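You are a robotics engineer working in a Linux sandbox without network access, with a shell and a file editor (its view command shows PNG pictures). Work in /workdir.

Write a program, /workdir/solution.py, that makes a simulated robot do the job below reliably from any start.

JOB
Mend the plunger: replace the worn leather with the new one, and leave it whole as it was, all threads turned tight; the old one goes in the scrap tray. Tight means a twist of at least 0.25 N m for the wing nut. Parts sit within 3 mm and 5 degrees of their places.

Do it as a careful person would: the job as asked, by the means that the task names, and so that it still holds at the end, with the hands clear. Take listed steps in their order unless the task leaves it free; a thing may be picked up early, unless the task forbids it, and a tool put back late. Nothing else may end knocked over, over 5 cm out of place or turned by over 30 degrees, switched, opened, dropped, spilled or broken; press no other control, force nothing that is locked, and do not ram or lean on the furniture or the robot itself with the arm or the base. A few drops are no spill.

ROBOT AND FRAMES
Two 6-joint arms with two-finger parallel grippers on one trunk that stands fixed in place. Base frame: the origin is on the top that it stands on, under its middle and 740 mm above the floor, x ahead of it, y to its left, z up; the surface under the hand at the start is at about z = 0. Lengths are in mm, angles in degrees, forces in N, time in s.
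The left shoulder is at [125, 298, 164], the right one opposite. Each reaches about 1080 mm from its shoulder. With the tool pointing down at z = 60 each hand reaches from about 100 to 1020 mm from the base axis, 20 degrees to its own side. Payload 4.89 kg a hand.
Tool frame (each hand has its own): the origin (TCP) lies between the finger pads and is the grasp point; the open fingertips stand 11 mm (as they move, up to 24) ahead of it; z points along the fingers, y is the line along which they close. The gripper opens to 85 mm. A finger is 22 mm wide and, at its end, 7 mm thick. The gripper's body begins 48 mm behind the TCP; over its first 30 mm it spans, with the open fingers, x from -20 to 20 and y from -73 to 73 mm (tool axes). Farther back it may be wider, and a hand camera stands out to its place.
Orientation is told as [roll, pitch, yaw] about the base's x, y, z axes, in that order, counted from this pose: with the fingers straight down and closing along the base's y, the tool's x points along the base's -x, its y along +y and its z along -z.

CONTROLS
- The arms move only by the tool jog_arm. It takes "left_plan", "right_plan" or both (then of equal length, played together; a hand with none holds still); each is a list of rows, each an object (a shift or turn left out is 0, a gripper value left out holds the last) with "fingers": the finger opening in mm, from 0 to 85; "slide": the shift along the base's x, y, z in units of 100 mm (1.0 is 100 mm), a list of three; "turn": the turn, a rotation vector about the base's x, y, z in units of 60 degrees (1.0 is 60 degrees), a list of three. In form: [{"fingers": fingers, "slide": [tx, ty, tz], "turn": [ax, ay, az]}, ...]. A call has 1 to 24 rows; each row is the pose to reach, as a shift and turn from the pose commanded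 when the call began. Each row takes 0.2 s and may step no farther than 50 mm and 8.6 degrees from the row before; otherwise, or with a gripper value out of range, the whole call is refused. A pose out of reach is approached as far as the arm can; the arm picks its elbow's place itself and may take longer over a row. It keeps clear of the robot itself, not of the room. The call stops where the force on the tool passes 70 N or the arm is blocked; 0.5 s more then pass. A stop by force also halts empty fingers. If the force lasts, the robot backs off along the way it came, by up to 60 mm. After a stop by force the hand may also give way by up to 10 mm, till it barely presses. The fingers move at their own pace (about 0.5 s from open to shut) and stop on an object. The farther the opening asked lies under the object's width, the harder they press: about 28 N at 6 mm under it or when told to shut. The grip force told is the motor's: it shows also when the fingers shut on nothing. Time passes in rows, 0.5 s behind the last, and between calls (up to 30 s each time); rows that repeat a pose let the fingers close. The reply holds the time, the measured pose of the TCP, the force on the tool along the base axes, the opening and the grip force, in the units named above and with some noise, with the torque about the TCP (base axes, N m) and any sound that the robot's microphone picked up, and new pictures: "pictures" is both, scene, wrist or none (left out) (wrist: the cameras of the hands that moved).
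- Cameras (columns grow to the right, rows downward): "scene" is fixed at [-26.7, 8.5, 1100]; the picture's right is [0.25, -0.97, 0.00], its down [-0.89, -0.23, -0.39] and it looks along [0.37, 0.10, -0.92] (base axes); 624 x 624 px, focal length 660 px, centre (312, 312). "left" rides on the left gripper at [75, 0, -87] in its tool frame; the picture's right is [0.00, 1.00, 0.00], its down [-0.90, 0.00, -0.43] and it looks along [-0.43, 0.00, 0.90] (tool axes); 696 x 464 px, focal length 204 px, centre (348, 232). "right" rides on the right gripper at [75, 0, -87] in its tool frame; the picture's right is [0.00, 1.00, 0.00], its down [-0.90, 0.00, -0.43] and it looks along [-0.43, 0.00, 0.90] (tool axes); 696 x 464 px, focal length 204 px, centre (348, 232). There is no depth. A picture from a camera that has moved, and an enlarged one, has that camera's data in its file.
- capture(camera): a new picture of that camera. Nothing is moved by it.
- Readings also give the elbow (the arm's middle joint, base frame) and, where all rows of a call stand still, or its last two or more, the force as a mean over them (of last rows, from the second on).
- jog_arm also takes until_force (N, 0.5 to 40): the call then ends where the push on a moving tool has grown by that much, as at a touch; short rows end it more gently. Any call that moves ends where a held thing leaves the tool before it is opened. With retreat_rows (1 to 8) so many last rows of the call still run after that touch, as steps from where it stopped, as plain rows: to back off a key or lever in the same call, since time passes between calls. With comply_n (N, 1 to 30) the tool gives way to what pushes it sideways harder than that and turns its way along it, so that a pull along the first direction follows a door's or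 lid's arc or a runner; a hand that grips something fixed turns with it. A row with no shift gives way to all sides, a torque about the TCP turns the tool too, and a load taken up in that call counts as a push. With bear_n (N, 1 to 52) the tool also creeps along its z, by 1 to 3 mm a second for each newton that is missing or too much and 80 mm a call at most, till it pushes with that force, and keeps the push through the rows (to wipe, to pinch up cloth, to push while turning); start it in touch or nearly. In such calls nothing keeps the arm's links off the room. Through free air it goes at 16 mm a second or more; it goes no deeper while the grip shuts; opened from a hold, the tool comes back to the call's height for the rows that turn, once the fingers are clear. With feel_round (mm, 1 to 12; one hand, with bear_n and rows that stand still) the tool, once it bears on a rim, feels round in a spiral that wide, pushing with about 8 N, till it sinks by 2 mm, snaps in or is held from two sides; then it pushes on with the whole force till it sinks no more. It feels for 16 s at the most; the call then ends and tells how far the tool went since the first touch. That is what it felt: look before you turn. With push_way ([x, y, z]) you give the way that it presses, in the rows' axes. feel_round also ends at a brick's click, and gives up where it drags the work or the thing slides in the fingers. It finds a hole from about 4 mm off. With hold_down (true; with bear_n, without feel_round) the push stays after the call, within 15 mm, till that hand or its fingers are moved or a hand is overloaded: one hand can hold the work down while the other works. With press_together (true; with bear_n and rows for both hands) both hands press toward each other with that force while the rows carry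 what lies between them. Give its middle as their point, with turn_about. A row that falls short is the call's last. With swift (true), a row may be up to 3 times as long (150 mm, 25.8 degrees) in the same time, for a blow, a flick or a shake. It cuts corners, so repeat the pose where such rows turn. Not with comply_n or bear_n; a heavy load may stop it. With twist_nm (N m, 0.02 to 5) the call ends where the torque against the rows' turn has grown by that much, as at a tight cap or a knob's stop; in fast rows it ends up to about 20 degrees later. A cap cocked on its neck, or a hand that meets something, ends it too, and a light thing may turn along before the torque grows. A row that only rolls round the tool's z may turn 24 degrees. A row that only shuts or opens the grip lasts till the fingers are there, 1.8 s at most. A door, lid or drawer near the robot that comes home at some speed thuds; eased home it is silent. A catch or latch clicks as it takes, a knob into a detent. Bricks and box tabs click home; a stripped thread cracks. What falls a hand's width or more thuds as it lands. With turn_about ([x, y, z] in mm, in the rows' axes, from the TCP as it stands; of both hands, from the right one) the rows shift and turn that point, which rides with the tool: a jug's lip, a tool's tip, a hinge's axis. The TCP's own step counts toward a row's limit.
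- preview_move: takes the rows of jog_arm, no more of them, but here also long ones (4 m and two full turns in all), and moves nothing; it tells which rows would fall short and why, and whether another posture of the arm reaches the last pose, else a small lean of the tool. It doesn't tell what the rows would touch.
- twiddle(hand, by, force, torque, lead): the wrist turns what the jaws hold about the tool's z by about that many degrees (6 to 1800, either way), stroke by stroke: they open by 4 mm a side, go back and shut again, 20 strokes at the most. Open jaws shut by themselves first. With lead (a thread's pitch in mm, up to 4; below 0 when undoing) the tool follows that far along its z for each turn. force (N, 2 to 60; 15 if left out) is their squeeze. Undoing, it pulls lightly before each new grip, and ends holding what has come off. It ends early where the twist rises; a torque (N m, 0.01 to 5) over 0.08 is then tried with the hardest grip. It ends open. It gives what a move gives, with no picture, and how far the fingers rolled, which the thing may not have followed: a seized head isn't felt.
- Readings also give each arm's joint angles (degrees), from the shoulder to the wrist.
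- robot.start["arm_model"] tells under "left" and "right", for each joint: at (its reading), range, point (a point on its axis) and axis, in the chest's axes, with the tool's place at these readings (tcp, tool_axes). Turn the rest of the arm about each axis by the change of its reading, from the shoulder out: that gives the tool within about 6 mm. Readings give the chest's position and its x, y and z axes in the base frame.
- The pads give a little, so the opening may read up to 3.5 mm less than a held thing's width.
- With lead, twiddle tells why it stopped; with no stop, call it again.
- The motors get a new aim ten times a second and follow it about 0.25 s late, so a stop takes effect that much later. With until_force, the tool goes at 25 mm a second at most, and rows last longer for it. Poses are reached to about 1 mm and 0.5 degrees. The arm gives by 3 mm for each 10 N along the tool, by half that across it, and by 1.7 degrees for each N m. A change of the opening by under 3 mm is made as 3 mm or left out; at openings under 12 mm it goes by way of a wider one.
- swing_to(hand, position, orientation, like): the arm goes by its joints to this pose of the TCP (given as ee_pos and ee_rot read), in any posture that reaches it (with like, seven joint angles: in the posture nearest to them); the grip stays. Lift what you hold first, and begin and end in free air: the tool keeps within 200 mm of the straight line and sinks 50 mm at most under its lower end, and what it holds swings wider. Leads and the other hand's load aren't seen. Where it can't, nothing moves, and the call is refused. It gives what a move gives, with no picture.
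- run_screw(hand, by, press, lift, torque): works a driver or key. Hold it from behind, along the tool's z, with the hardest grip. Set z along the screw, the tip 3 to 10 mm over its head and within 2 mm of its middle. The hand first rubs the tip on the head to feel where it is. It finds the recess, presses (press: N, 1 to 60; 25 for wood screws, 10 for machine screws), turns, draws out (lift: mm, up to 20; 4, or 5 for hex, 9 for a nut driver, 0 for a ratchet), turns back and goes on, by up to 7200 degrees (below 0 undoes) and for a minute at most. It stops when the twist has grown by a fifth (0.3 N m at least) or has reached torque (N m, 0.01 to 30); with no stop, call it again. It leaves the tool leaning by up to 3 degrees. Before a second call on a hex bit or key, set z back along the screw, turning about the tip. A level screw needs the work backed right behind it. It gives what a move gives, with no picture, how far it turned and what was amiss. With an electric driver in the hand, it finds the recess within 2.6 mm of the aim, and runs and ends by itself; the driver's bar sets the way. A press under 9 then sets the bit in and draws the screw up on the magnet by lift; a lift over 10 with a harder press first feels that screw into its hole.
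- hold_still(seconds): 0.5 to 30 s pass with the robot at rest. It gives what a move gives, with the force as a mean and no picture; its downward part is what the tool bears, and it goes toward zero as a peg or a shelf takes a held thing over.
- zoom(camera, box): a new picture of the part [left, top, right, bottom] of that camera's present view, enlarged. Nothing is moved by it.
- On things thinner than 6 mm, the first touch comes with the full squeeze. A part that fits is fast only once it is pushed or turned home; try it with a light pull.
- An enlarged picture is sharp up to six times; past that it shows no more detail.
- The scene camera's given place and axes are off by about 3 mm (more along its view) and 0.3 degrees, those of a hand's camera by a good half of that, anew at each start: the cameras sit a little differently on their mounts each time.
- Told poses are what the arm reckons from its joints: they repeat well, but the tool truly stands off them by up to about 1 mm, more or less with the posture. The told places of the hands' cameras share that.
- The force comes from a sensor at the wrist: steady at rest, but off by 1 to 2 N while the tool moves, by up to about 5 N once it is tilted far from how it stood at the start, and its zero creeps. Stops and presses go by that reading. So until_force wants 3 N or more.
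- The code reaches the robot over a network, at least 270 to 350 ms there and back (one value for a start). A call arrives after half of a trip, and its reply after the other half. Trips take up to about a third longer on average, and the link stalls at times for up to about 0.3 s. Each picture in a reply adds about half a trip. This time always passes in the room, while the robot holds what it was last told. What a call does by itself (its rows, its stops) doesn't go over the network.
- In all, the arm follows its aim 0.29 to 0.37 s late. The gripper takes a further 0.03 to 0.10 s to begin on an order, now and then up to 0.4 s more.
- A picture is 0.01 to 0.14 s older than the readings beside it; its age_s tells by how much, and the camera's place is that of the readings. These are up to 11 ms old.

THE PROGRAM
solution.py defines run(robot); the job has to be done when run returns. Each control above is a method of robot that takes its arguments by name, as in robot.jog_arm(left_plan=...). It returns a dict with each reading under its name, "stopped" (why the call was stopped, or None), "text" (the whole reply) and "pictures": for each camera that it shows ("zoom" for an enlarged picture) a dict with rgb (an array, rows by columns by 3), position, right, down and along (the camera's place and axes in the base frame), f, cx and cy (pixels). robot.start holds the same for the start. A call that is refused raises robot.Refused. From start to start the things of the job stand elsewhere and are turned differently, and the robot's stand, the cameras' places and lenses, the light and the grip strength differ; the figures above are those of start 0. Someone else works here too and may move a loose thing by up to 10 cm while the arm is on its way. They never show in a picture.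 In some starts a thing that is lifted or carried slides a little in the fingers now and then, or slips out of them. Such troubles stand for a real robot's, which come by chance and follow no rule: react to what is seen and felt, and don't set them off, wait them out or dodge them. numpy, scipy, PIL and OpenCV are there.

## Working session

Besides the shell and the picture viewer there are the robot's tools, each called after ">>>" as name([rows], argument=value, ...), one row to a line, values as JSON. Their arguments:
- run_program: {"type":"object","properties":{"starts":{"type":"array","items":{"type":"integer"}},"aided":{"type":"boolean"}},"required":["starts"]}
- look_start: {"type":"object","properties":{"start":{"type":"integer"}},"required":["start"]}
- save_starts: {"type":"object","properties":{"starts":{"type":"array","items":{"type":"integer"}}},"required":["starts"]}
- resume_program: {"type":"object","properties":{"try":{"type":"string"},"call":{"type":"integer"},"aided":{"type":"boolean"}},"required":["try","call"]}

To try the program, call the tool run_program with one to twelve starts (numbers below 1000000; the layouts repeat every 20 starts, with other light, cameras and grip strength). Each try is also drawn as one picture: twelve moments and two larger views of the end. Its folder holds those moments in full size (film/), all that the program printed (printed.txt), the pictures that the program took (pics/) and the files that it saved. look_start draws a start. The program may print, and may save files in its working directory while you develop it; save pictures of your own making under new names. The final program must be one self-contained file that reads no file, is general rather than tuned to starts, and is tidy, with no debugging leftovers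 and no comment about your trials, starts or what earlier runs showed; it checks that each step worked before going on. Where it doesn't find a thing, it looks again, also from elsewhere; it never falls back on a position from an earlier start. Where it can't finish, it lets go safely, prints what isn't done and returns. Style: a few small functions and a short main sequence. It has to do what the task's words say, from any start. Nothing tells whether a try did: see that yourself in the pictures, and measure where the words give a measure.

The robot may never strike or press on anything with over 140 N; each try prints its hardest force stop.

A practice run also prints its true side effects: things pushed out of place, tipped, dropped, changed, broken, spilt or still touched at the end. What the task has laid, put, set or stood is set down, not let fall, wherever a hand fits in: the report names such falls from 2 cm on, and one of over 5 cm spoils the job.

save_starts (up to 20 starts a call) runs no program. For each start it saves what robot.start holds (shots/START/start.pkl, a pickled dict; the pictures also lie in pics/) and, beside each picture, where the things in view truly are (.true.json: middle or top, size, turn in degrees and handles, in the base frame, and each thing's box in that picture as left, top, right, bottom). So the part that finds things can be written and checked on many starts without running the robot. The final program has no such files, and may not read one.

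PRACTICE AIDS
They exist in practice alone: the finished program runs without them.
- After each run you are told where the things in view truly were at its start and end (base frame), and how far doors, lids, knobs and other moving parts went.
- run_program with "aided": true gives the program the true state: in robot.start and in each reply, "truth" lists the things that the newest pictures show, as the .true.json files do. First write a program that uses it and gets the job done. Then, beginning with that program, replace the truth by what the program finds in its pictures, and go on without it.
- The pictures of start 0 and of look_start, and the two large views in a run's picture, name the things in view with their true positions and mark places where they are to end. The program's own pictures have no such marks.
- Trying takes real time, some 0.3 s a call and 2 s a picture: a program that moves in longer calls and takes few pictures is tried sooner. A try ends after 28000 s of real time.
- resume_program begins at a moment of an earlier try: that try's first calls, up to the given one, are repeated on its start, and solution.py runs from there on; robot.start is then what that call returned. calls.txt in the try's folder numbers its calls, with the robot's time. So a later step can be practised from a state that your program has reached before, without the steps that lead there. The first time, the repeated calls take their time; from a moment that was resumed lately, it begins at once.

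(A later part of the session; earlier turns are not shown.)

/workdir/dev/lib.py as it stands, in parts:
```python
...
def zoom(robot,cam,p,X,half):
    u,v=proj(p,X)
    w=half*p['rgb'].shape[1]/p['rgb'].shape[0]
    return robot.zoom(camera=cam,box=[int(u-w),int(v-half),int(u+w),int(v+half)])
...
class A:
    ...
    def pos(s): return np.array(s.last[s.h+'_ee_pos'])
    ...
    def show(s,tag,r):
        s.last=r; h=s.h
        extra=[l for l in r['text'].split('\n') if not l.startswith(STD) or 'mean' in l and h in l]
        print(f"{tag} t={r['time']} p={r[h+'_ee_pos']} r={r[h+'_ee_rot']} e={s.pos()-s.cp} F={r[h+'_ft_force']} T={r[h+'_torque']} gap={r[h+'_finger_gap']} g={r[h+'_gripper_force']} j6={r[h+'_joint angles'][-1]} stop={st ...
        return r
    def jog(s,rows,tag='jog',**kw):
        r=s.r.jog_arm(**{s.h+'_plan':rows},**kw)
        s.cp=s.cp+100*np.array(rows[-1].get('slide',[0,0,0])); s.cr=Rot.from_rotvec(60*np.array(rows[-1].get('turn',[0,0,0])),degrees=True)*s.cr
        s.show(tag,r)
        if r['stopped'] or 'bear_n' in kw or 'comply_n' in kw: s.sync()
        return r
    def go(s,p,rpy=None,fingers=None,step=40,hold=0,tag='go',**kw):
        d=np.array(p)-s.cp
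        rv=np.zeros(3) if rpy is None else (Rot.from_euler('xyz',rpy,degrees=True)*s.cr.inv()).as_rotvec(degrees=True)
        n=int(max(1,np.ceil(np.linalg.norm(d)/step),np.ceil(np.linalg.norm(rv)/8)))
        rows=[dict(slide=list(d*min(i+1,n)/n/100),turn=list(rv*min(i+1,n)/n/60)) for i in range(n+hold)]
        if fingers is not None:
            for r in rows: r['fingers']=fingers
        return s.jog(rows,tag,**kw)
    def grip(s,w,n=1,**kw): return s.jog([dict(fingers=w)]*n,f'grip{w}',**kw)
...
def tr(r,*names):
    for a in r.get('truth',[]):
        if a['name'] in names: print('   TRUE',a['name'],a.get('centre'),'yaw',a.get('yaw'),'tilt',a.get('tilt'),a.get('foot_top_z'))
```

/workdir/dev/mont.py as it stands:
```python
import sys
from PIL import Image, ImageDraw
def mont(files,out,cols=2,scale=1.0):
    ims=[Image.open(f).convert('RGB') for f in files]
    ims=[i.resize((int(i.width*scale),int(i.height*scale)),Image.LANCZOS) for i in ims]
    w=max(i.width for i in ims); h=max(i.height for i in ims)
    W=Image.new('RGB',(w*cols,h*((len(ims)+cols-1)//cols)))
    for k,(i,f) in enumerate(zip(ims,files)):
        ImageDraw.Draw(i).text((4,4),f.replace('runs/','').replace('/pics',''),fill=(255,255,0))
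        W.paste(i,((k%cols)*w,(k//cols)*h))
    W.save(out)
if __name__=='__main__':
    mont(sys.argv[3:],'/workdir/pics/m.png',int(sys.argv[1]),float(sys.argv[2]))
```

```bash
cd /workdir; cut -c1-200 runs/008_start15/printed.txt | sed 's/ stop=None//; s/ r=\[[^]]*\]//; s/j6=[-0-9.]*//; s/right_mean force/mF/' | head -48; python3 dev/mont.py 3 0.8 runs/008_start15/pics/*zoom.png
```

```text
roll-189.4 t=213.9 p=[254.4, -100.3, 201.7] e=[-0.1 -0.2 -0.5] F=[-0.1, -0.3, -0.5] T=[0.02, -0.01, 0.0] gap=46.7 g=33.0 
go t=215.7 p=[360.4, -220.5, 200.2] e=[ 0.4 -0.5  0.2] F=[-0.8, 0.1, -0.7] T=[-0.05, -0.12, 0.0] gap=46.7 g=32.5 
go t=217.5 p=[360.5, -220.0, 44.7] e=[ 0.5  0.  -0.3] F=[-0.5, -0.3, -0.3] T=[0.02, -0.07, 0.01] gap=46.7 g=33.2 
go t=221.5 p=[360.1, -220.3, 31.7] e=[ 0.1 -0.3  6.7] F=[-0.1, 0.0, 0.5] T=[0.0, -0.04, 0.02] gap=46.7 g=32.5  stop=stopped in row 16 (right hand): the force on the tool chan
grip62 t=223.1 p=[360.1, -220.3, 31.6] e=[ 0.   0.  -0.1] F=[-0.2, 0.0, 0.2] T=[-0.01, -0.03, 0.01] gap=62.4 g=0.1  mF: [-0.16, -0.07, 0.17]
go t=224.5 p=[359.8, -220.1, 80.7] e=[-0.2 -0.1  0.7] F=[-0.9, 0.1, -0.6] T=[-0.06, -0.14, -0.01] gap=62.4 g=0.1 
   TRUE wing nut [360.0, -220.0, 12.0] yaw 89.0 tilt 0 [0.0, 24.0]
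go t=227.2 p=[359.8, -220.1, 200.0] e=[-0.2 -0.1  0. ] F=[-0.3, -0.4, -0.1] T=[0.03, -0.06, 0.0] gap=62.4 g=0.1 
go t=229.0 p=[254.6, -99.9, 200.0] e=[-0.4  0.1  0. ] F=[-0.6, 0.0, -0.6] T=[0.0, -0.1, 0.01] gap=40.5 g=0.0 
go t=231.0 p=[254.8, -99.9, 140.4] e=[-0.2  0.1  0.4] F=[-0.2, -0.7, -0.2] T=[0.08, -0.05, 0.03] gap=40.0 g=0.0 
grip15 t=232.7 p=[254.9, -99.9, 140.4] e=[-0.1  0.1  0.4] F=[-0.1, -0.6, -0.4] T=[0.06, -0.04, 0.03] gap=24.8 g=29.5  mF: [-0.21, -0.61, -0.1]
   TRUE follower plate [255.0, -100.0, 119.0] yaw -90.0 tilt 0 [111.0, 126.0]
go t=235.7 p=[255.0, -99.8, 142.1] e=[0.  0.2 0.1] F=[-0.3, 0.1, -1.2] T=[-0.03, -0.05, 0.01] gap=24.8 g=29.7  mF: [-0.31, 0.05, -0.98]
go t=237.5 p=[254.8, -100.0, 143.9] e=[-0.2  0.  -0.1] F=[0.0, -0.4, -0.4] T=[0.03, -0.02, 0.01] gap=24.8 g=30.2  mF: [-0.24, -0.36, -0.6]
go t=239.3 p=[255.0, -99.9, 145.4] e=[ 0.   0.1 -0.6] F=[-0.8, 0.3, -1.3] T=[-0.05, -0.12, 0.0] gap=24.8 g=29.5  mF: [-0.86, 0.26, -1.28]
go t=242.0 p=[254.7, -99.7, 184.9] e=[-0.3  0.3 -0.1] F=[-0.7, 0.1, -0.9] T=[-0.04, -0.11, -0.02] gap=24.8 g=29.4 
   TRUE follower plate [255.0, -100.0, 163.0] yaw -90.0 tilt 0 [156.0, 171.0]
go t=245.0 p=[169.8, -209.7, 184.8] e=[-0.2  0.3 -0.2] F=[-0.3, 0.1, -0.6] T=[-0.03, -0.05, 0.0] gap=24.8 g=29.2 
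go t=246.9 p=[169.9, -210.0, 42.5] e=[-0.1  0.   2.5] F=[-0.4, -0.2, -0.5] T=[0.02, -0.08, 0.03] gap=24.8 g=30.0 
go t=248.6 p=[169.7, -210.2, 41.3] e=[-0.3 -0.2 21.3] F=[-0.5, -0.5, -0.7] T=[0.04, -0.09, 0.03] gap=24.8 g=29.8  right hand out of reach, approached as far as the 
grip45 t=250.1 p=[169.7, -210.1, 41.3] e=[-0.3 -0.1 21.3] F=[-0.4, -0.4, 0.0] T=[0.03, -0.07, 0.03] gap=45.1 g=0.0  mF: [-0.32, -0.39, -0.03]
go t=251.5 p=[169.3, -209.8, 100.9] e=[-0.7  0.2 20.9] F=[-0.3, -0.2, -0.6] T=[-0.01, -0.03, 0.0] gap=45.1 g=0.0 
   TRUE follower plate [170.0, -210.0, 8.0] yaw -90.0 tilt 0 [0.0, 15.0]
go t=254.3 p=[169.1, -210.3, 205.8] e=[-0.9 -0.3 20.8] F=[-0.8, 0.3, -0.7] T=[-0.07, -0.15, 0.0] gap=45.1 g=0.0 
go t=256.1 p=[254.4, -100.0, 205.6] e=[-0.6 -0.  20.6] F=[0.3, 0.0, 0.2] T=[-0.04, 0.02, 0.01] gap=75.3 g=0.1 
   TRUE worn leather [255.0, -100.0, 103.0] yaw -90.0 tilt 0 [94.0, 112.0]
go t=259.4 p=[254.5, -100.0, 136.3] e=[-0.5  0.  21.3] F=[-0.5, -0.5, -0.1] T=[0.07, -0.1, 0.01] gap=75.3 g=0.0 
grip50 t=261.1 p=[254.5, -100.0, 136.2] e=[-0.5  0.  21.2] F=[-0.5, -0.4, -0.1] T=[0.06, -0.09, 0.01] gap=50.5 g=0.0  mF: [-0.54, -0.48, -0.19]
   TRUE worn leather [255.0, -100.0, 103.0] yaw -90.0 tilt 0 [94.0, 112.0]
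go t=264.1 p=[254.4, -100.0, 138.4] e=[-0.6  0.  21.4] F=[-0.1, 0.3, -0.2] T=[-0.06, -0.03, 0.01] gap=50.5 g=0.2  mF: [-0.13, 0.19, -0.28]
go t=265.9 p=[254.4, -100.1, 140.4] e=[-0.6 -0.1 21.4] F=[-0.7, -0.6, -0.2] T=[0.07, -0.12, -0.01] gap=50.5 g=0.1  mF: [-0.63, -0.43, -0.24]
go t=267.7 p=[254.4, -100.1, 142.1] e=[-0.6 -0.1 21.1] F=[-0.3, 0.0, 0.4] T=[-0.03, -0.04, 0.0] gap=50.5 g=0.1  mF: [-0.31, -0.17, 0.33]
go t=269.5 p=[254.4, -100.1, 144.0] e=[-0.6 -0.1 21. ] F=[0.0, 0.1, -0.7] T=[-0.04, 0.0, 0.01] gap=50.5 g=0.1  mF: [0.06, -0.08, -0.43]
go t=271.3 p=[254.4, -99.9, 146.3] e=[-0.6  0.1 21.3] F=[-0.3, 0.2, -0.4] T=[-0.06, -0.05, 0.0] gap=50.5 g=0.1  mF: [-0.39, 0.18, -0.41]
go t=273.1 p=[254.4, -100.2, 148.3] e=[-0.6 -0.2 21.3] F=[-0.4, -0.2, 0.0] T=[0.0, -0.06, 0.0] gap=50.5 g=0.0  mF: [-0.49, -0.13, -0.16]
go t=274.8 p=[254.4, -100.1, 150.4] e=[-0.6 -0.1 21.4] F=[-0.2, -0.3, -0.2] T=[0.02, -0.03, -0.01] gap=50.5 g=0.0  mF: [-0.27, -0.51, -0.25]
go t=276.7 p=[254.5, -100.1, 152.2] e=[-0.5 -0.1 21.2] F=[-0.4, -0.6, -0.4] T=[0.08, -0.06, -0.02] gap=50.5 g=0.1  mF: [-0.32, -0.58, -0.34]
go t=279.9 p=[254.5, -100.2, 206.2] e=[-0.5 -0.2 21.2] F=[-0.1, -0.1, -0.7] T=[0.0, -0.02, 0.0] gap=50.5 g=0.1 
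   TRUE worn leather [255.0, -100.0, 103.0] yaw -90.0 tilt 0 [94.0, 112.0]
go t=283.4 p=[234.3, 140.6, 206.0] e=[-0.7  0.6 21. ] F=[0.1, 0.5, 0.3] T=[-0.1, -0.02, 0.02] gap=50.5 g=0.0 
go t=285.2 p=[234.7, 140.1, 60.5] e=[-0.3  0.1 20.5] F=[-0.3, 0.1, -0.3] T=[-0.03, -0.05, 0.03] gap=50.0 g=0.1 
Traceback (most recent call last):
  File "solution.py", line 84, in run
    a.go([235,140,15],step=1,until_force=3)
```

View /workdir/pics/m.png

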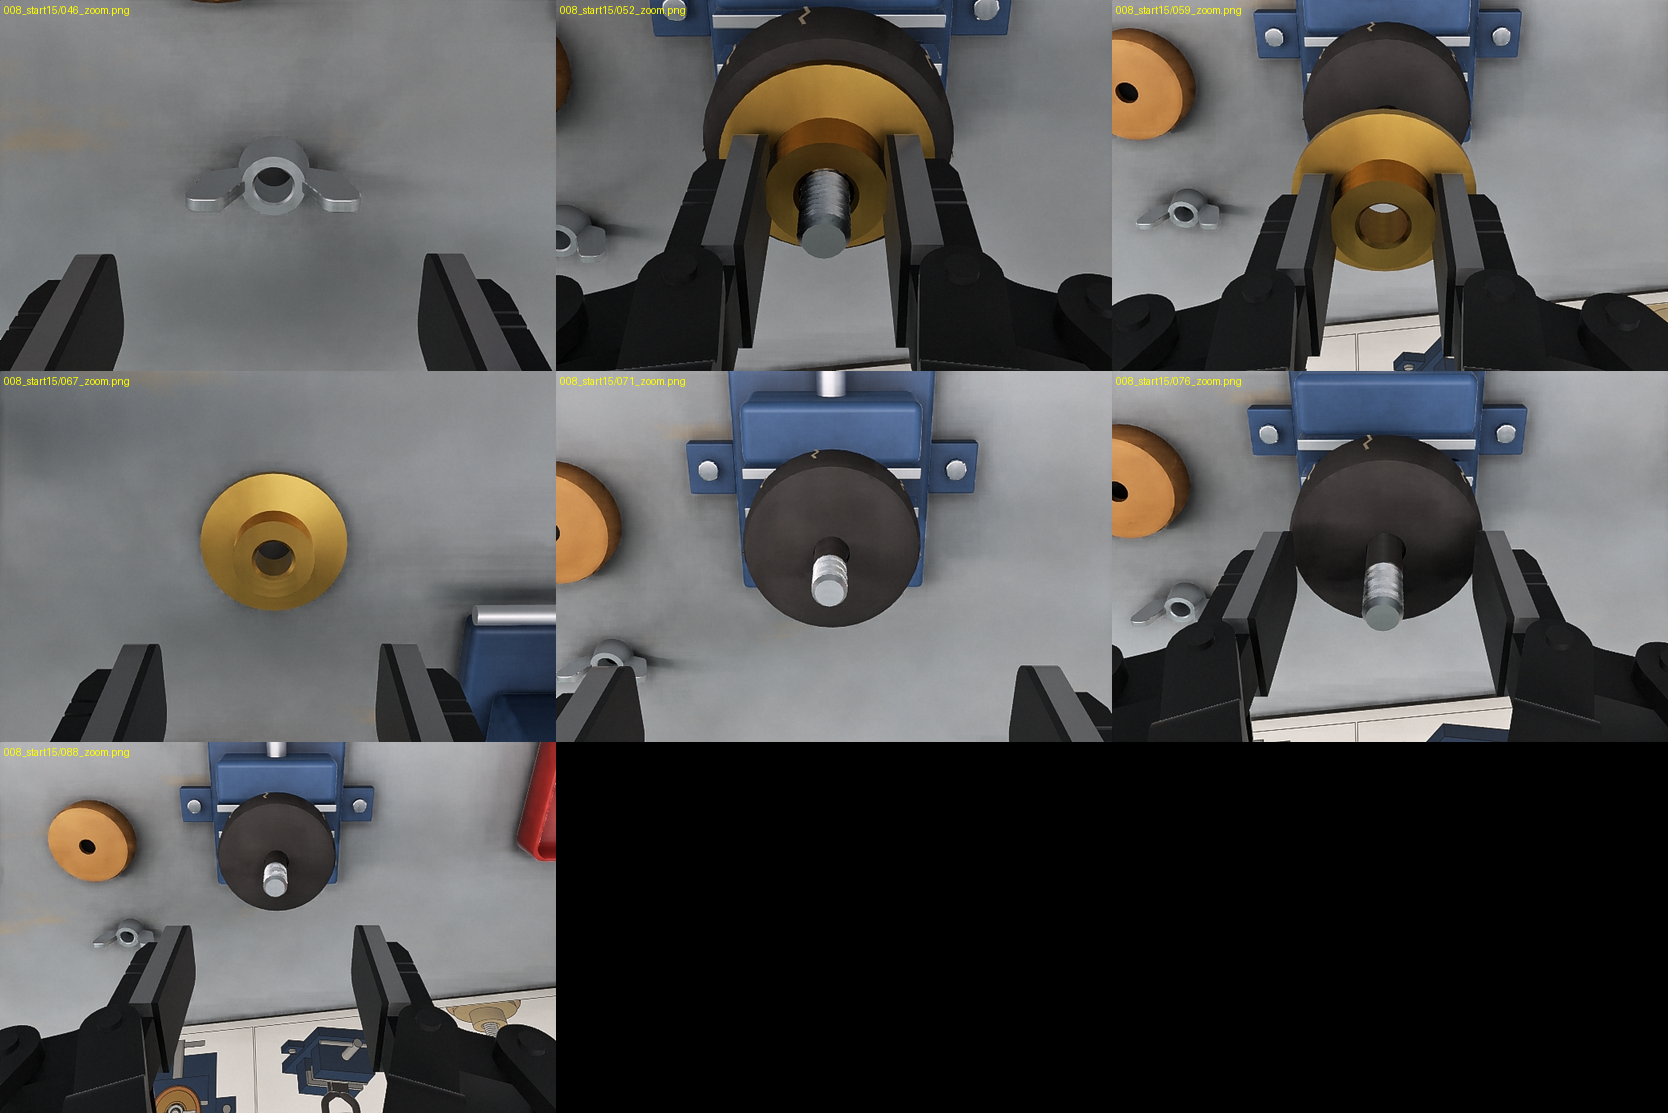

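```bash
cd /workdir; grep -n "out of reach" runs/008_start15/printed.txt | cut -c180-600; cat > dev/e5.py <<'E'
def run(robot):
    s=robot.start
    for h in ('right','left'):
        a=A(robot,h)
        for P in ([135,-258],[97,-191],[63,-152],[144,-223],[154,-163],[148,-38],[226,-227]):
            for yaw in (0,90,-90):
                d=np.array([*P,22])-a.cp
                rows=[dict(slide=[d[0]/100,d[1]/100,-1.0],turn=[0,0,yaw/60]),dict(slide=list(d/100),turn=[0,0,yaw/60])]
                r=robot.preview_move(**{h+'_plan':rows})
                print(h,P,yaw,{k:v for k,v in r.items() if k not in('truth','pictures')} if P[0]==135 and yaw==0 else r['text'])
E
cat dev/lib.py dev/e5.py > solution.py
```

```text
pproached as far as the arm can: row 4 (row 4: the arm would meet the robot's body; short by 3.0 mm and 0.0 degrees)
```

>>> run_program(starts=[5], aided=true)

```text
start 5: the program ran to its end; ended at 15 s after 42 calls; force stops 0; side effects: none; picture: runs/009_start5/film.png
truly, at the start (base frame, mm): new leather middle [135.0, -258.0, 9.0], turned -35.0 degrees; follower plate middle [205.0, -100.0, 119.0], turned -90.0 degrees; wing nut middle [205.0, -100.0, 138.0], turned -90.0 degrees; worn leather middle [205.0, -100.0, 103.0], turned -90.0 degrees; scrap top [185.0, 140.0, 4.0], turned -90.0 degrees; leaflet middle [504.0, -230.0, 133.0], turned -100.0 degrees; grease tin middle [640.0, -580.0, 25.0], turned -90.0 degrees
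truly, at the end (base frame, mm): new leather middle [135.0, -258.0, 9.0], turned -35.0 degrees; follower plate middle [205.0, -100.0, 119.0], turned -90.0 degrees; wing nut middle [205.0, -100.0, 138.0], turned -90.0 degrees; worn leather middle [205.0, -100.0, 103.0], turned -90.0 degrees; scrap top [185.0, 140.0, 4.0], turned -90.0 degrees; leaflet middle [504.0, -230.0, 133.0], turned -100.0 degrees; grease tin middle [640.0, -580.0, 25.0], turned -90.0 degrees
d would fall short: row 1, 2 (row 1: the arm would meet the other arm; short by 78.0 mm and 13.0 degrees; another posture of the arm reaches the last pose)
left [63, -152] -90 left hand would fall short: row 1, 2 (row 1: the arm would meet the other arm; short by 78.0 mm and 13.0 degrees; another posture of the arm reaches the last pose)
left [144, -223] 0 left hand would fall short: row 1, 2 (row 1: the arm would meet the other arm; short by 64.0 mm and 0.0 degrees; no clear posture reaches the last pose from here)
left [144, -223] 90 left hand would fall short: row 1, 2 (row 1: the arm would meet the other arm; short by 37.0 mm and 7.0 degrees; no clear posture reaches the last pose from here)
left [144, -223] -90 left hand would fall short: row 1, 2 (row 1: the arm would meet the other arm; short by 57.0 mm and 10.0 degrees; no clear posture reaches the last pose from here; it does with the tool turned by [-30.0, 0.0, 0.0] degrees about the base axes)
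left [154, -163] 0 left hand would fall short: row 1, 2 (row 1: the arm would meet the other arm; short by 7.0 mm and 0.0 degrees; another posture of the arm reaches the last pose)
left [154, -163] 90 left hand would fall short: row 2 (row 2: the arm would meet the other arm; short by 183.0 mm and 0.0 degrees; no clear posture reaches the last pose from here; it does with the tool turned by [-21.0, -21.0, 0.0] degrees about the base axes)
left [154, -163] -90 left hand would fall short: row 2 (row 2: the arm would meet the other arm; short by 136.0 mm and 0.0 degrees; another posture of the arm reaches the last pose)
left [148, -38] 0 every row is in reach
left [148, -38] 90 every row is in reach
left [148, -38] -90 every row is in reach
left [226, -227] 0 left hand would fall short: row 2 (row 2: the arm would meet the other arm; short by 187.0 mm and 0.0 degrees; no clear posture reaches the last pose from here; it does with the tool turned by [-15.0, 0.0, 0.0] degrees about the base axes)
left [226, -227] 90 left hand would fall short: row 1, 2 (row 1: the arm would meet the other arm; short by 9.0 mm and 2.0 degrees; no clear posture reaches the last pose from here; it does with the tool turned by [-11.0, 11.0, 0.0] degrees about the base axes)
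left [226, -227] -90 left hand would fall short: row 1, 2 (row 1: the arm would meet the other arm; short by 10.0 mm and 2.0 degrees; no clear posture reaches the last pose from here; it does with the tool turned by [0.0, 15.0, 0.0] degrees about the base axes)
```

```bash
cd /workdir; cut -c1-900 runs/009_start5/printed.txt | head -8;  cut -c1-330 runs/009_start5/printed.txt | tail -n +9 | grep -E '^(left|right) \[' 
```

```text
right [135, -258] 0 {'stopped': None, 'text': "right hand would fall short: row 2 (row 2: the arm would meet the robot's body; short by 137.0 mm and 0.0 degrees; no clear posture reaches the last pose from here; it does with the tool turned by [-11.0, -11.0, 0.0] degrees about the base axes)", 'right hand would fall short': "row 2 (row 2: the arm would meet the robot's body; short by 137.0 mm and 0.0 degrees; no clear posture reaches the last pose from here; it does with the tool turned by [-11.0, -11.0, 0.0] degrees about the base axes)"}
right [135, -258] 90 right hand would fall short: row 2 (row 2: the arm would meet the robot's body; short by 208.0 mm and 0.0 degrees; no clear posture reaches the last pose from here; it does with the tool turned by [-11.0, -11.0, 0.0] degrees about the base axes)
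right [135, -258] -90 right hand would fall short: row 2 (row 2: the arm would meet the robot's body; short by 206.0 mm and 0.0 degrees; no clear posture reaches the last pose from here; it does with the tool turned by [-11.0, -11.0, 0.0] degrees about the base axes)
right [97, -191] 0 right hand would fall short: row 2 (row 2: the arm would meet the robot's body; short by 25.0 mm and 0.0 degrees; no clear posture reaches the last pose from here; it does with the tool turned by [-15.0, 0.0, 0.0] degrees about the base axes)
right [97, -191] 90 right hand would fall short: row 2 (row 2: the arm would meet the robot's body; short by 27.0 mm and 0.0 degrees; no clear posture reaches the last pose from here; it does with the tool turned by [-11.0, -11.0, 0.0] degrees about the base axes)
right [97, -191] -90 right hand would fall short: row 2 (row 2: the arm would meet the robot's body; short by 25.0 mm and 0.0 degrees; no clear posture reaches the last pose from here; it does with the tool turned by [0.0, 15.0, 0.0] degrees about the base axes)
right [63, -152] 0 every row is in reach
right [63, -152] 90 every row is in reach
right [63, -152] -90 every row is in reach
right [144, -223] 0 right hand would fall short: row 2 (row 2: the arm would meet the robot's body; short by 65.0 mm and 0.0 degrees; no clear posture reaches the last pose from here; it does with the tool turned by [-15.0, 0.0, 0.0] degrees about the base axes)
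right [144, -223] 90 right hand would fall short: row 2 (row 2: the arm would meet the robot's body; short by 42.0 mm and 0.0 degrees; no clear posture reaches the last pose from here; it does with the tool turned by [0.0, -15.0, 0.0] degrees about the base axes)
right [144, -223] -90 right hand would fall short: row 2 (row 2: the arm would meet the robot's body; short by 40.0 mm and 0.0 degrees; no clear posture reaches the last pose from here; it does with the tool turned by [0.0, 15.0, 0.0] degrees about the base axes)
right [154, -163] 0 every row is in reach
right [154, -163] 90 every row is in reach
right [154, -163] -90 every row is in reach
right [148, -38] 0 every row is in reach
right [148, -38] 90 every row is in reach
right [148, -38] -90 every row is in reach
right [226, -227] 0 every row is in reach
right [226, -227] 90 every row is in reach
right [226, -227] -90 every row is in reach
left [135, -258] 0 {'stopped': None, 'text': 'left hand would fall short: row 1, 2 (row 1: the arm would meet the other arm; short by 89.0 mm and 0.0 degrees; no clear posture reaches the last pose from here)', 'left hand would fall short': 'row 1, 2 (row 1: the arm would meet the other arm; short by 89.0 mm and 0.0 degrees; no 
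left [135, -258] 90 left hand would fall short: row 1, 2 (row 1: the arm would meet the other arm; short by 77.0 mm and 13.0 degrees; no clear posture reaches the last pose from here)
left [135, -258] -90 left hand would fall short: row 1, 2 (row 1: the arm would meet the other arm; short by 98.0 mm and 17.0 degrees; no clear posture reaches the last pose from here)
left [97, -191] 0 left hand would fall short: row 1, 2 (row 1: the arm would meet the other arm; short by 67.0 mm and 0.0 degrees; no clear posture reaches the last pose from here; it does with the tool turned by [-15.0, 0.0, 0.0] degrees about the base axes)
left [97, -191] 90 left hand would fall short: row 1, 2 (row 1: the arm would meet the other arm; short by 74.0 mm and 13.0 degrees; no clear posture reaches the last pose from here; it does with the tool turned by [0.0, -30.0, 0.0] degrees about the base axes)
left [97, -191] -90 left hand would fall short: row 1, 2 (row 1: the arm would meet the other arm; short by 65.0 mm and 11.0 degrees; no clear posture reaches the last pose from here; it does with the tool turned by [0.0, -15.0, 0.0] degrees about the base axes)
left [63, -152] 0 left hand would fall short: row 1, 2 (row 1: the arm would meet the other arm; short by 78.0 mm and 0.0 degrees; another posture of the arm reaches the last pose)
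left [63, -152] 90 left hand would fall short: row 1, 2 (row 1: the arm would meet the other arm; short by 78.0 mm and 13.0 degrees; another posture of the arm reaches the last pose)
left [63, -152] -90 left hand would fall short: row 1, 2 (row 1: the arm would meet the other arm; short by 78.0 mm and 13.0 degrees; another posture of the arm reaches the last pose)
left [144, -223] 0 left hand would fall short: row 1, 2 (row 1: the arm would meet the other arm; short by 64.0 mm and 0.0 degrees; no clear posture reaches the last pose from here)
left [144, -223] 90 left hand would fall short: row 1, 2 (row 1: the arm would meet the other arm; short by 37.0 mm and 7.0 degrees; no clear posture reaches the last pose from here)
left [144, -223] -90 left hand would fall short: row 1, 2 (row 1: the arm would meet the other arm; short by 57.0 mm and 10.0 degrees; no clear posture reaches the last pose from here; it does with the tool turned by [-30.0, 0.0, 0.0] degrees about the base axes)
left [154, -163] 0 left hand would fall short: row 1, 2 (row 1: the arm would meet the other arm; short by 7.0 mm and 0.0 degrees; another posture of the arm reaches the last pose)
left [154, -163] 90 left hand would fall short: row 2 (row 2: the arm would meet the other arm; short by 183.0 mm and 0.0 degrees; no clear posture reaches the last pose from here; it does with the tool turned by [-21.0, -21.0, 0.0] degrees about the base axes)
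left [154, -163] -90 left hand would fall short: row 2 (row 2: the arm would meet the other arm; short by 136.0 mm and 0.0 degrees; another posture of the arm reaches the last pose)
left [148, -38] 0 every row is in reach
left [148, -38] 90 every row is in reach
left [148, -38] -90 every row is in reach
left [226, -227] 0 left hand would fall short: row 2 (row 2: the arm would meet the other arm; short by 187.0 mm and 0.0 degrees; no clear posture reaches the last pose from here; it does with the tool turned by [-15.0, 0.0, 0.0] degrees about the base axes)
left [226, -227] 90 left hand would fall short: row 1, 2 (row 1: the arm would meet the other arm; short by 9.0 mm and 2.0 degrees; no clear posture reaches the last pose from here; it does with the tool turned by [-11.0, 11.0, 0.0] degrees about the base axes)
left [226, -227] -90 left hand would fall short: row 1, 2 (row 1: the arm would meet the other arm; short by 10.0 mm and 2.0 degrees; no clear posture reaches the last pose from here; it does with the tool turned by [0.0, 15.0, 0.0] degrees about the base axes)
```

```bash
cd /workdir; grep -n " 25[4-6]\.[0-9] s" runs/008_start15/calls.txt; python3 - <<'E'
s=open('dev/lib.py').read()
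s=s.replace("if r['stopped'] or 'bear_n' in kw","if r['stopped'] or 'out of reach' in r['text'] or 'bear_n' in kw")
s=s.replace("""print(f"{tag} t={r['time']} p={r[h+'_ee_pos']} r={r[h+'_ee_rot']} e={s.pos()-s.cp} F={r[h+'_ft_force']} T={r[h+'_torque']} gap={r[h+'_finger_gap']} g={r[h+'_gripper_force']} j6={r[h+'_joint angles'][-1]} stop={str(r['stopped'])[:60]}",*[e[:150] for e in extra if not e.startswith('stopped in')])""",
"""print(f"{tag} t={r['time']} p={r[h+'_ee_pos']} yaw={r[h+'_ee_rot'][2]} F={r[h+'_ft_force']} Tz={r[h+'_torque'][2]} gap={r[h+'_finger_gap']} g={r[h+'_gripper_force']}".replace(', ',','),str(r['stopped'])[:70] if r['stopped'] else '',*[e[:150] for e in extra if not e.startswith('stopped in') and 'mean force' not in e])""")
open('dev/lib.py','w').write(s)
E
cat > dev/e4.py <<'E'
def run(robot):
    s=robot.start
    a=A(robot,'right')
    ALL=('wing nut','follower plate','worn leather','new leather')
    def cap(X=None,h=60,*n):
        r=robot.capture(camera='right'); tr(r,*(n or ALL))
        if X is not None: zoom(robot,'right',r['pictures']['right'],X,h)
        return r
    a.go([255,-100,185],fingers=75)
    a.go([255,-100,115],step=15,hold=1)
    a.grip(50,2); cap([255,-100,112],80,'worn leather')
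    for k in range(7): a.go(a.cp+[0,0,2],step=1,hold=2)
    a.go([255,-100,185],step=5); cap([255,-100,170],90,'worn leather')
    a.go([235,140,185])
    a.go([235,140,38])
    a.go([235,140,15],step=1,until_force=3)
    a.grip(70); a.go([235,140,100]); cap([235,140,10],90,'worn leather')
    a.go([235,140,185])
    a.go([255,-100,185],fingers=75); cap([255,-100,112],60,'worn leather')
    a.go([282,-234,185])
    a.go([282,-234,70]); cap([282,-234,18],60,'new leather')
    a.go([282,-234,22],step=15,hold=1)
    a.grip(50,2); 
    a.go([282,-234,185])
    a.go([255,-100,165]); cap([255,-100,160],90,'new leather')
    a.go([255,-100,141],step=1,until_force=4)
    a.go([255,-100,118],step=1,until_force=4); cap(None,0,'new leather')
    for k in range(6): a.go(a.cp-[0,0,1.5],step=1,hold=2)
    cap([255,-100,112],90,'new leather')
    a.go(a.cp+[0,0,2]); a.grip(75)
    a.go([255,-100,185]); cap([255,-100,112],60,'new leather')
E
cat dev/lib.py dev/e4.py > solution.py
```

```text
52:52 254.3 s jog_arm
53:53 256.1 s jog_arm
54:54 256.5 s capture
```

>>> resume_program(try="008_start15", call=53, aided=true)

```text
start 15: the program ran to its end; ended at 341 s after 52 calls; force stops 0; side effects: none; picture: runs/010_start15/film.png
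truly, at the start (base frame, mm): new leather middle [282.0, -234.0, 9.0], turned -107.0 degrees; follower plate middle [255.0, -100.0, 119.0], turned -90.0 degrees; wing nut middle [255.0, -100.0, 138.0], turned -90.0 degrees; worn leather middle [255.0, -100.0, 103.0], turned -90.0 degrees; scrap top [235.0, 140.0, 4.0], turned -90.0 degrees; leaflet middle [539.0, -44.0, 133.0], turned -83.0 degrees
truly, at the end (base frame, mm): new leather middle [255.0, -100.0, 103.0], turned -106.0 degrees; follower plate middle [170.0, -210.0, 8.0], turned -90.0 degrees; wing nut middle [360.0, -220.0, 12.0], turned 89.0 degrees; worn leather middle [235.0, 140.0, 13.0], turned -90.0 degrees; scrap top [235.0, 140.0, 4.0], turned -90.0 degrees; leaflet middle [539.0, -44.0, 133.0], turned -83.0 degrees; scrap tray middle [235.0, 140.0, 14.0], turned -90.0 degrees
.1 F=[-0.3,0.2,0.3] Tz=0.03 gap=58.1 g=29.1 
go t=287.9 p=[235.4,140.2,25.5] yaw=-0.1 F=[-0.4,-0.3,0.2] Tz=0.02 gap=58.1 g=28.9 stopped in row 16 (right hand): the force on the tool changed by as mu
grip70 t=289.5 p=[235.4,140.2,25.4] yaw=-0.1 F=[-0.5,0.0,-0.1] Tz=0.02 gap=69.9 g=0.0 
go t=290.9 p=[234.1,139.0,99.7] yaw=-0.1 F=[0.2,-0.1,-0.5] Tz=0.01 gap=69.9 g=0.1 
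   TRUE worn leather [235.0, 140.0, 13.0] yaw -90.0 tilt 0 [4.0, 22.0]
go t=293.9 p=[234.9,139.9,185.7] yaw=-0.1 F=[-0.5,0.8,-0.6] Tz=0.0 gap=70.5 g=0.1 
go t=296.4 p=[254.7,-100.2,185.2] yaw=-0.1 F=[-0.4,-0.2,-0.3] Tz=0.03 gap=75.3 g=0.1 
   TRUE worn leather [235.0, 140.0, 13.0] yaw -90.0 tilt 0 [4.0, 22.0]
go t=299.4 p=[281.9,-234.4,185.0] yaw=-0.1 F=[-0.4,0.2,0.0] Tz=0.01 gap=75.3 g=0.2 
go t=301.0 p=[281.8,-234.0,70.8] yaw=-0.1 F=[-0.8,0.2,-0.1] Tz=0.03 gap=75.3 g=0.1 
   TRUE new leather [282.0, -234.0, 9.0] yaw -107.0 tilt 0 [0.0, 18.0]
go t=304.1 p=[282.1,-233.9,22.5] yaw=-0.1 F=[-0.5,0.2,-0.3] Tz=0.01 gap=75.3 g=0.0 
grip50 t=306.4 p=[282.3,-233.9,23.0] yaw=-0.1 F=[-0.9,0.2,3.3] Tz=0.01 gap=54.0 g=11.9 
go t=308.4 p=[281.6,-233.9,185.6] yaw=-0.1 F=[-0.1,-0.3,0.0] Tz=0.0 gap=54.0 g=12.0 
go t=310.3 p=[254.8,-99.4,164.7] yaw=-0.1 F=[-0.6,-0.1,-0.7] Tz=0.01 gap=54.0 g=12.4 
   TRUE new leather [254.0, -100.0, 151.0] yaw -106.0 tilt 0 [142.0, 159.0]
go t=317.3 p=[255.0,-99.9,141.0] yaw=-0.1 F=[0.1,-0.1,0.2] Tz=0.03 gap=54.0 g=12.0 
go t=322.9 p=[254.9,-99.7,118.4] yaw=-0.1 F=[0.1,0.0,-0.5] Tz=0.04 gap=58.1 g=24.2 
   TRUE new leather [255.0, -100.0, 105.0] yaw -106.0 tilt 0 [96.0, 114.0]
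go t=325.3 p=[255.1,-99.9,116.1] yaw=-0.1 F=[-0.5,0.2,-0.3] Tz=0.01 gap=58.1 g=23.3 
go t=327.2 p=[255.2,-99.8,116.0] yaw=-0.1 F=[-0.9,-0.4,3.6] Tz=0.01 gap=58.1 g=23.9 
go t=329.0 p=[255.3,-99.8,115.9] yaw=-0.1 F=[-1.2,0.0,6.4] Tz=0.01 gap=58.1 g=24.1 
go t=330.9 p=[255.4,-99.7,115.8] yaw=-0.1 F=[-2.7,-0.9,11.0] Tz=0.06 gap=58.1 g=24.1 
go t=332.7 p=[255.5,-99.7,115.7] yaw=-0.2 F=[-3.3,-1.9,13.7] Tz=-0.03 gap=58.1 g=23.8 
go t=334.5 p=[255.5,-99.6,115.2] yaw=-0.3 F=[-0.4,-1.8,15.4] Tz=-0.08 gap=57.5 g=23.9 
   TRUE new leather [255.0, -100.0, 103.0] yaw -106.0 tilt 0 [94.0, 112.0]
go t=336.9 p=[255.5,-99.6,115.1] yaw=-0.2 F=[0.2,2.0,11.2] Tz=-0.04 gap=57.5 g=24.4 
grip75 t=338.7 p=[255.3,-99.8,115.0] yaw=-0.2 F=[-0.7,0.3,0.2] Tz=0.01 gap=74.8 g=0.1 
go t=340.2 p=[254.9,-100.2,185.3] yaw=0.4 F=[0.0,0.4,0.0] Tz=-0.01 gap=74.8 g=0.1 
   TRUE new leather [255.0, -100.0, 103.0] yaw -106.0 tilt 0 [94.0, 112.0]
```

```bash
cd /workdir; cut -c1-200 runs/010_start15/printed.txt | head -32; python3 dev/mont.py 4 0.65 runs/010_start15/pics/*zoom.png
```

```text
go t=257.3 p=[255.7,-100.2,185.5] yaw=-0.1 F=[0.0,0.3,-0.1] Tz=0.01 gap=75.3 g=0.0 
go t=259.4 p=[255.5,-99.7,116.0] yaw=-0.1 F=[-0.4,-0.5,-0.2] Tz=0.02 gap=75.3 g=0.1 
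grip50 t=261.0 p=[255.5,-99.7,116.1] yaw=-0.1 F=[-0.5,-0.4,-0.2] Tz=0.02 gap=58.1 g=29.5 
   TRUE worn leather [255.0, -100.0, 103.0] yaw -90.0 tilt 0 [94.0, 112.0]
go t=264.1 p=[255.4,-99.8,117.8] yaw=-0.1 F=[-0.6,-0.2,-0.4] Tz=0.01 gap=58.1 g=28.8 
go t=265.9 p=[255.1,-99.8,119.4] yaw=-0.1 F=[-1.1,-0.6,-0.5] Tz=0.0 gap=58.1 g=29.2 
go t=267.7 p=[255.3,-99.8,121.7] yaw=-0.1 F=[-0.8,0.3,0.0] Tz=0.01 gap=58.1 g=29.0 
go t=269.5 p=[255.3,-99.9,123.7] yaw=-0.1 F=[-0.1,0.1,-0.9] Tz=0.01 gap=58.1 g=29.1 
go t=271.3 p=[255.2,-99.7,125.5] yaw=-0.1 F=[-0.3,0.2,-0.5] Tz=0.0 gap=58.1 g=29.0 
go t=273.1 p=[255.2,-99.8,127.7] yaw=-0.1 F=[-0.3,-0.2,-0.1] Tz=0.0 gap=58.1 g=29.2 
go t=274.8 p=[255.3,-100.0,129.8] yaw=-0.1 F=[-0.2,-0.3,-0.3] Tz=-0.01 gap=58.1 g=29.0 
go t=278.3 p=[255.2,-100.3,185.2] yaw=-0.1 F=[-0.6,-0.2,-0.2] Tz=-0.01 gap=58.1 g=29.3 
   TRUE worn leather [255.0, -100.0, 172.0] yaw -90.0 tilt 0 [163.0, 181.0]
go t=282.1 p=[234.6,140.4,184.8] yaw=-0.1 F=[-0.7,0.0,-0.2] Tz=0.01 gap=58.1 g=29.0 
go t=283.9 p=[235.5,139.7,38.2] yaw=-0.1 F=[-0.3,0.2,0.3] Tz=0.03 gap=58.1 g=29.1 
go t=287.9 p=[235.4,140.2,25.5] yaw=-0.1 F=[-0.4,-0.3,0.2] Tz=0.02 gap=58.1 g=28.9 stopped in row 16 (right hand): the force on the tool changed by as mu
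grip70 t=289.5 p=[235.4,140.2,25.4] yaw=-0.1 F=[-0.5,0.0,-0.1] Tz=0.02 gap=69.9 g=0.0 
go t=290.9 p=[234.1,139.0,99.7] yaw=-0.1 F=[0.2,-0.1,-0.5] Tz=0.01 gap=69.9 g=0.1 
   TRUE worn leather [235.0, 140.0, 13.0] yaw -90.0 tilt 0 [4.0, 22.0]
go t=293.9 p=[234.9,139.9,185.7] yaw=-0.1 F=[-0.5,0.8,-0.6] Tz=0.0 gap=70.5 g=0.1 
go t=296.4 p=[254.7,-100.2,185.2] yaw=-0.1 F=[-0.4,-0.2,-0.3] Tz=0.03 gap=75.3 g=0.1 
   TRUE worn leather [235.0, 140.0, 13.0] yaw -90.0 tilt 0 [4.0, 22.0]
go t=299.4 p=[281.9,-234.4,185.0] yaw=-0.1 F=[-0.4,0.2,0.0] Tz=0.01 gap=75.3 g=0.2 
go t=301.0 p=[281.8,-234.0,70.8] yaw=-0.1 F=[-0.8,0.2,-0.1] Tz=0.03 gap=75.3 g=0.1 
   TRUE new leather [282.0, -234.0, 9.0] yaw -107.0 tilt 0 [0.0, 18.0]
go t=304.1 p=[282.1,-233.9,22.5] yaw=-0.1 F=[-0.5,0.2,-0.3] Tz=0.01 gap=75.3 g=0.0 
grip50 t=306.4 p=[282.3,-233.9,23.0] yaw=-0.1 F=[-0.9,0.2,3.3] Tz=0.01 gap=54.0 g=11.9 
go t=308.4 p=[281.6,-233.9,185.6] yaw=-0.1 F=[-0.1,-0.3,0.0] Tz=0.0 gap=54.0 g=12.0 
go t=310.3 p=[254.8,-99.4,164.7] yaw=-0.1 F=[-0.6,-0.1,-0.7] Tz=0.01 gap=54.0 g=12.4 
   TRUE new leather [254.0, -100.0, 151.0] yaw -106.0 tilt 0 [142.0, 159.0]
go t=317.3 p=[255.0,-99.9,141.0] yaw=-0.1 F=[0.1,-0.1,0.2] Tz=0.03 gap=54.0 g=12.0 
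go t=322.9 p=[254.9,-99.7,118.4] yaw=-0.1 F=[0.1,0.0,-0.5] Tz=0.04 gap=58.1 g=24.2 
```

View /workdir/pics/m.png

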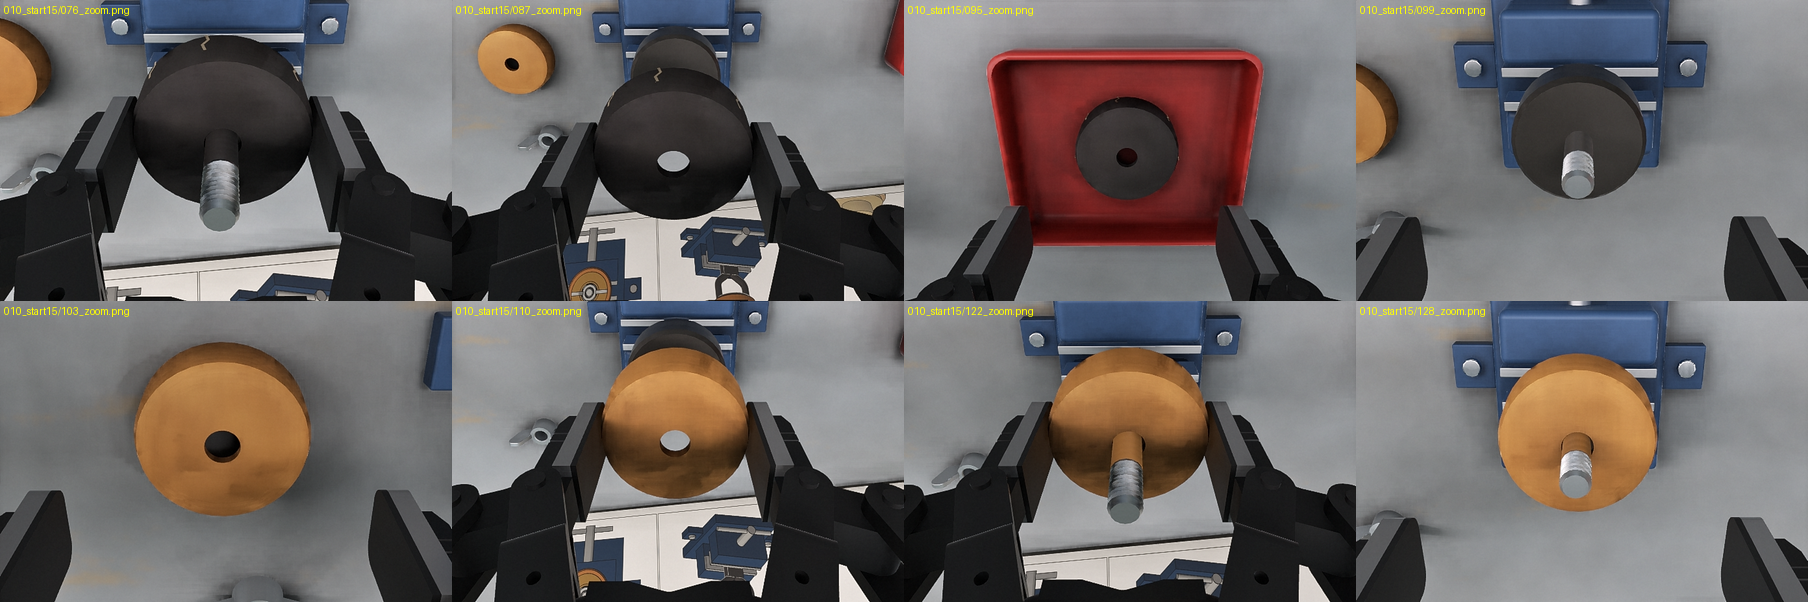

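```bash
cd /workdir; cat > dev/e6.py <<'E'
def run(robot):
    s=robot.start
    l=A(robot,'left'); a=A(robot,'right')
    B=np.array([60,420.])
    p=l.cp; r0=np.linalg.norm(p[:2]-B); h0=np.degrees(np.arctan2(*(p[:2]-B)[::-1]))
    n=24; rows=[]
    for i in range(1,n+1):
        h=np.radians(h0+(75-h0)*i/n); r=r0+(460-r0)*i/n; z=p[2]+(450-p[2])*min(1,i/6)
        rows.append(dict(slide=list((np.array([B[0]+r*np.cos(h),B[1]+r*np.sin(h),z])-p)/100),turn=[0,0,(75-h0)*i/n/60]))
    l.jog(rows,pictures='wrist'); print(l.last['left_joint angles'],l.last['left_elbow'])
    a.last=l.last
    a.go(a.cp+[0,0,420-a.cp[2]])
    a.go([320,-20,400],pictures='both')
    for P in ([50,0,60],[90,0,22],[130,0,22],[20,0,400],[135,240,25],[235,290,25],[185,240,25]):
        for yaw in (0,180):
            d=np.array(P)-a.cp
            rows=[dict(slide=[0,0,0],turn=[0,0,yaw/60/2]),dict(slide=[d[0]/100,d[1]/100,-2.0 if P[2]<200 else 0],turn=[0,0,yaw/60]),dict(slide=list(d/100),turn=[0,0,yaw/60])]
            print(P,yaw,robot.preview_move(right_plan=rows)['text'][:140])
E
cat dev/lib.py dev/e6.py > solution.py
```

```text
(no output)
```

>>> run_program(starts=[17,33], aided=true)

```text
start 17: the program ran to its end; ended at 15 s after 17 calls; force stops 0; side effects: none; picture: runs/011_start17/film.png
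truly, at the start (base frame, mm): new leather middle [103.0, -200.0, 9.0], turned 142.0 degrees; follower plate middle [205.0, 0.0, 119.0], turned -90.0 degrees; wing nut middle [205.0, 0.0, 138.0], turned -90.0 degrees; worn leather middle [205.0, 0.0, 103.0], turned -90.0 degrees; scrap top [185.0, 240.0, 4.0], turned -90.0 degrees; leaflet middle [416.0, 72.0, 133.0], turned -75.0 degrees; grease tin middle [640.0, -480.0, 25.0], turned -90.0 degrees
truly, at the end (base frame, mm): new leather middle [103.0, -200.0, 9.0], turned 142.0 degrees; follower plate middle [205.0, 0.0, 119.0], turned -90.0 degrees; wing nut middle [205.0, 0.0, 138.0], turned -90.0 degrees; worn leather middle [205.0, 0.0, 103.0], turned -90.0 degrees; scrap top [185.0, 240.0, 4.0], turned -90.0 degrees; leaflet middle [416.0, 72.0, 133.0], turned -75.0 degrees
jog t=5.7 p=[178.7,864.2,450.0] yaw=98.3 F=[0.6,-0.6,-0.2] Tz=0.0 gap=85.2 g=0.1  head pan, tilt: [-5.2, 68.8]
[-92.1, -5.0, 0.0, 79.5, 74.2, 89.7, 6.1] [68.1, 383.3, 586.9]
go t=7.5 p=[512.7,-282.3,420.0] yaw=-0.1 F=[-0.5,-0.3,0.0] Tz=-0.04 gap=85.2 g=0.0  head pan, tilt: [-5.2, 68.8]
go t=10.2 p=[319.9,-19.7,399.8] yaw=-0.1 F=[0.4,-0.6,-0.3] Tz=0.0 gap=85.2 g=0.1  head pan, tilt: [-5.2, 68.8]
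[50, 0, 60] 0 right hand would fall short: row 2, 3 (row 2: the arm would meet the robot's body; short by 20.0 mm and 0.0 degrees; no clear posture reache
[50, 0, 60] 180 right hand would fall short: row 3 (row 3: the arm would meet the robot's body; short by 53.0 mm and 0.0 degrees; no clear posture reaches t
[90, 0, 22] 0 right hand would fall short: row 3 (row 3: the arm would meet the robot's body; short by 83.0 mm and 0.0 degrees; no clear posture reaches t
[90, 0, 22] 180 every row is in reach
[130, 0, 22] 0 every row is in reach
[130, 0, 22] 180 every row is in reach
[20, 0, 400] 0 every row is in reach
[20, 0, 400] 180 every row is in reach
[135, 240, 25] 0 every row is in reach
[135, 240, 25] 180 every row is in reach
[235, 290, 25] 0 right hand would fall short: row 2, 3 (row 2: the arm would meet the other arm; short by 24.0 mm and 0.0 degrees; another posture of the arm
[235, 290, 25] 180 right hand would fall short: row 2, 3 (row 2: the arm would meet the other arm; short by 22.0 mm and 5.0 degrees; another posture of the arm
[185, 240, 25] 0 every row is in reach
[185, 240, 25] 180 every row is in reach

start 33: the program ran to its end; ended at 14 s after 17 calls; force stops 0; side effects: none; picture: runs/011_start33/film.png
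truly, at the start (base frame, mm): new leather middle [144.0, -223.0, 9.0], turned 84.0 degrees; follower plate middle [155.0, 0.0, 119.0], turned -90.0 degrees; wing nut middle [155.0, 0.0, 138.0], turned -90.0 degrees; worn leather middle [155.0, 0.0, 103.0], turned -90.0 degrees; scrap top [135.0, 240.0, 4.0], turned -90.0 degrees; leaflet middle [419.0, 124.0, 133.0], turned -71.0 degrees; grease tin middle [590.0, -480.0, 25.0], turned -90.0 degrees
truly, at the end (base frame, mm): new leather middle [144.0, -223.0, 9.0], turned 84.0 degrees; follower plate middle [155.0, 0.0, 119.0], turned -90.0 degrees; wing nut middle [155.0, 0.0, 138.0], turned -90.0 degrees; worn leather middle [155.0, 0.0, 103.0], turned -90.0 degrees; scrap top [135.0, 240.0, 4.0], turned -90.0 degrees; leaflet middle [419.0, 124.0, 133.0], turned -71.0 degrees
jog t=5.6 p=[179.2,864.3,449.7] yaw=91.2 F=[0.3,-0.2,0.1] Tz=0.0 gap=85.2 g=0.1 
[-91.9, -5.1, 0.0, 79.6, 74.5, 90.1, -0.7] [68.1, 382.8, 587.0]
go t=7.1 p=[513.1,-282.3,419.7] yaw=0.0 F=[0.1,0.1,-0.4] Tz=-0.03 gap=85.2 g=0.0 
go t=9.9 p=[319.6,-20.1,400.1] yaw=0.0 F=[0.2,-0.3,-0.4] Tz=-0.02 gap=85.2 g=0.2 
[50, 0, 60] 0 right hand would fall short: row 2, 3 (row 2: the arm would meet the robot's body; short by 20.0 mm and 0.0 degrees; no clear posture reache
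[50, 0, 60] 180 right hand would fall short: row 3 (row 3: the arm would meet the robot's body; short by 53.0 mm and 0.0 degrees; no clear posture reaches t
[90, 0, 22] 0 right hand would fall short: row 3 (row 3: the arm would meet the robot's body; short by 83.0 mm and 0.0 degrees; no clear posture reaches t
[90, 0, 22] 180 every row is in reach
[130, 0, 22] 0 every row is in reach
[130, 0, 22] 180 every row is in reach
[20, 0, 400] 0 every row is in reach
[20, 0, 400] 180 every row is in reach
[135, 240, 25] 0 every row is in reach
[135, 240, 25] 180 every row is in reach
[235, 290, 25] 0 right hand would fall short: row 2, 3 (row 2: the arm would meet the other arm; short by 24.0 mm and 0.0 degrees; another posture of the arm
[235, 290, 25] 180 right hand would fall short: row 2, 3 (row 2: the arm would meet the other arm; short by 22.0 mm and 5.0 degrees; another posture of the arm
[185, 240, 25] 0 every row is in reach
[185, 240, 25] 180 every row is in reach
```

```bash
cd /workdir; ls runs/011*/pics | tr '\n' ' '; python3 dev/mont.py 3 0.9 runs/011_start17/pics/00[1-9]*.png runs/011_start33/pics/00[1-9]*.png
```

```text
runs/011_start17/pics: 000_left.json 000_left.png 000_right.json 000_right.png 000_scene.json 000_scene.png 001_left.json 001_left.png 004_right.json 004_right.png 004_scene.json 004_scene.png  runs/011_start33/pics: 000_left.json 000_left.png 000_right.json 000_right.png 000_scene.json 000_scene.png 001_left.json 001_left.png 004_right.json 004_right.png 004_scene.json 004_scene.png 
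```

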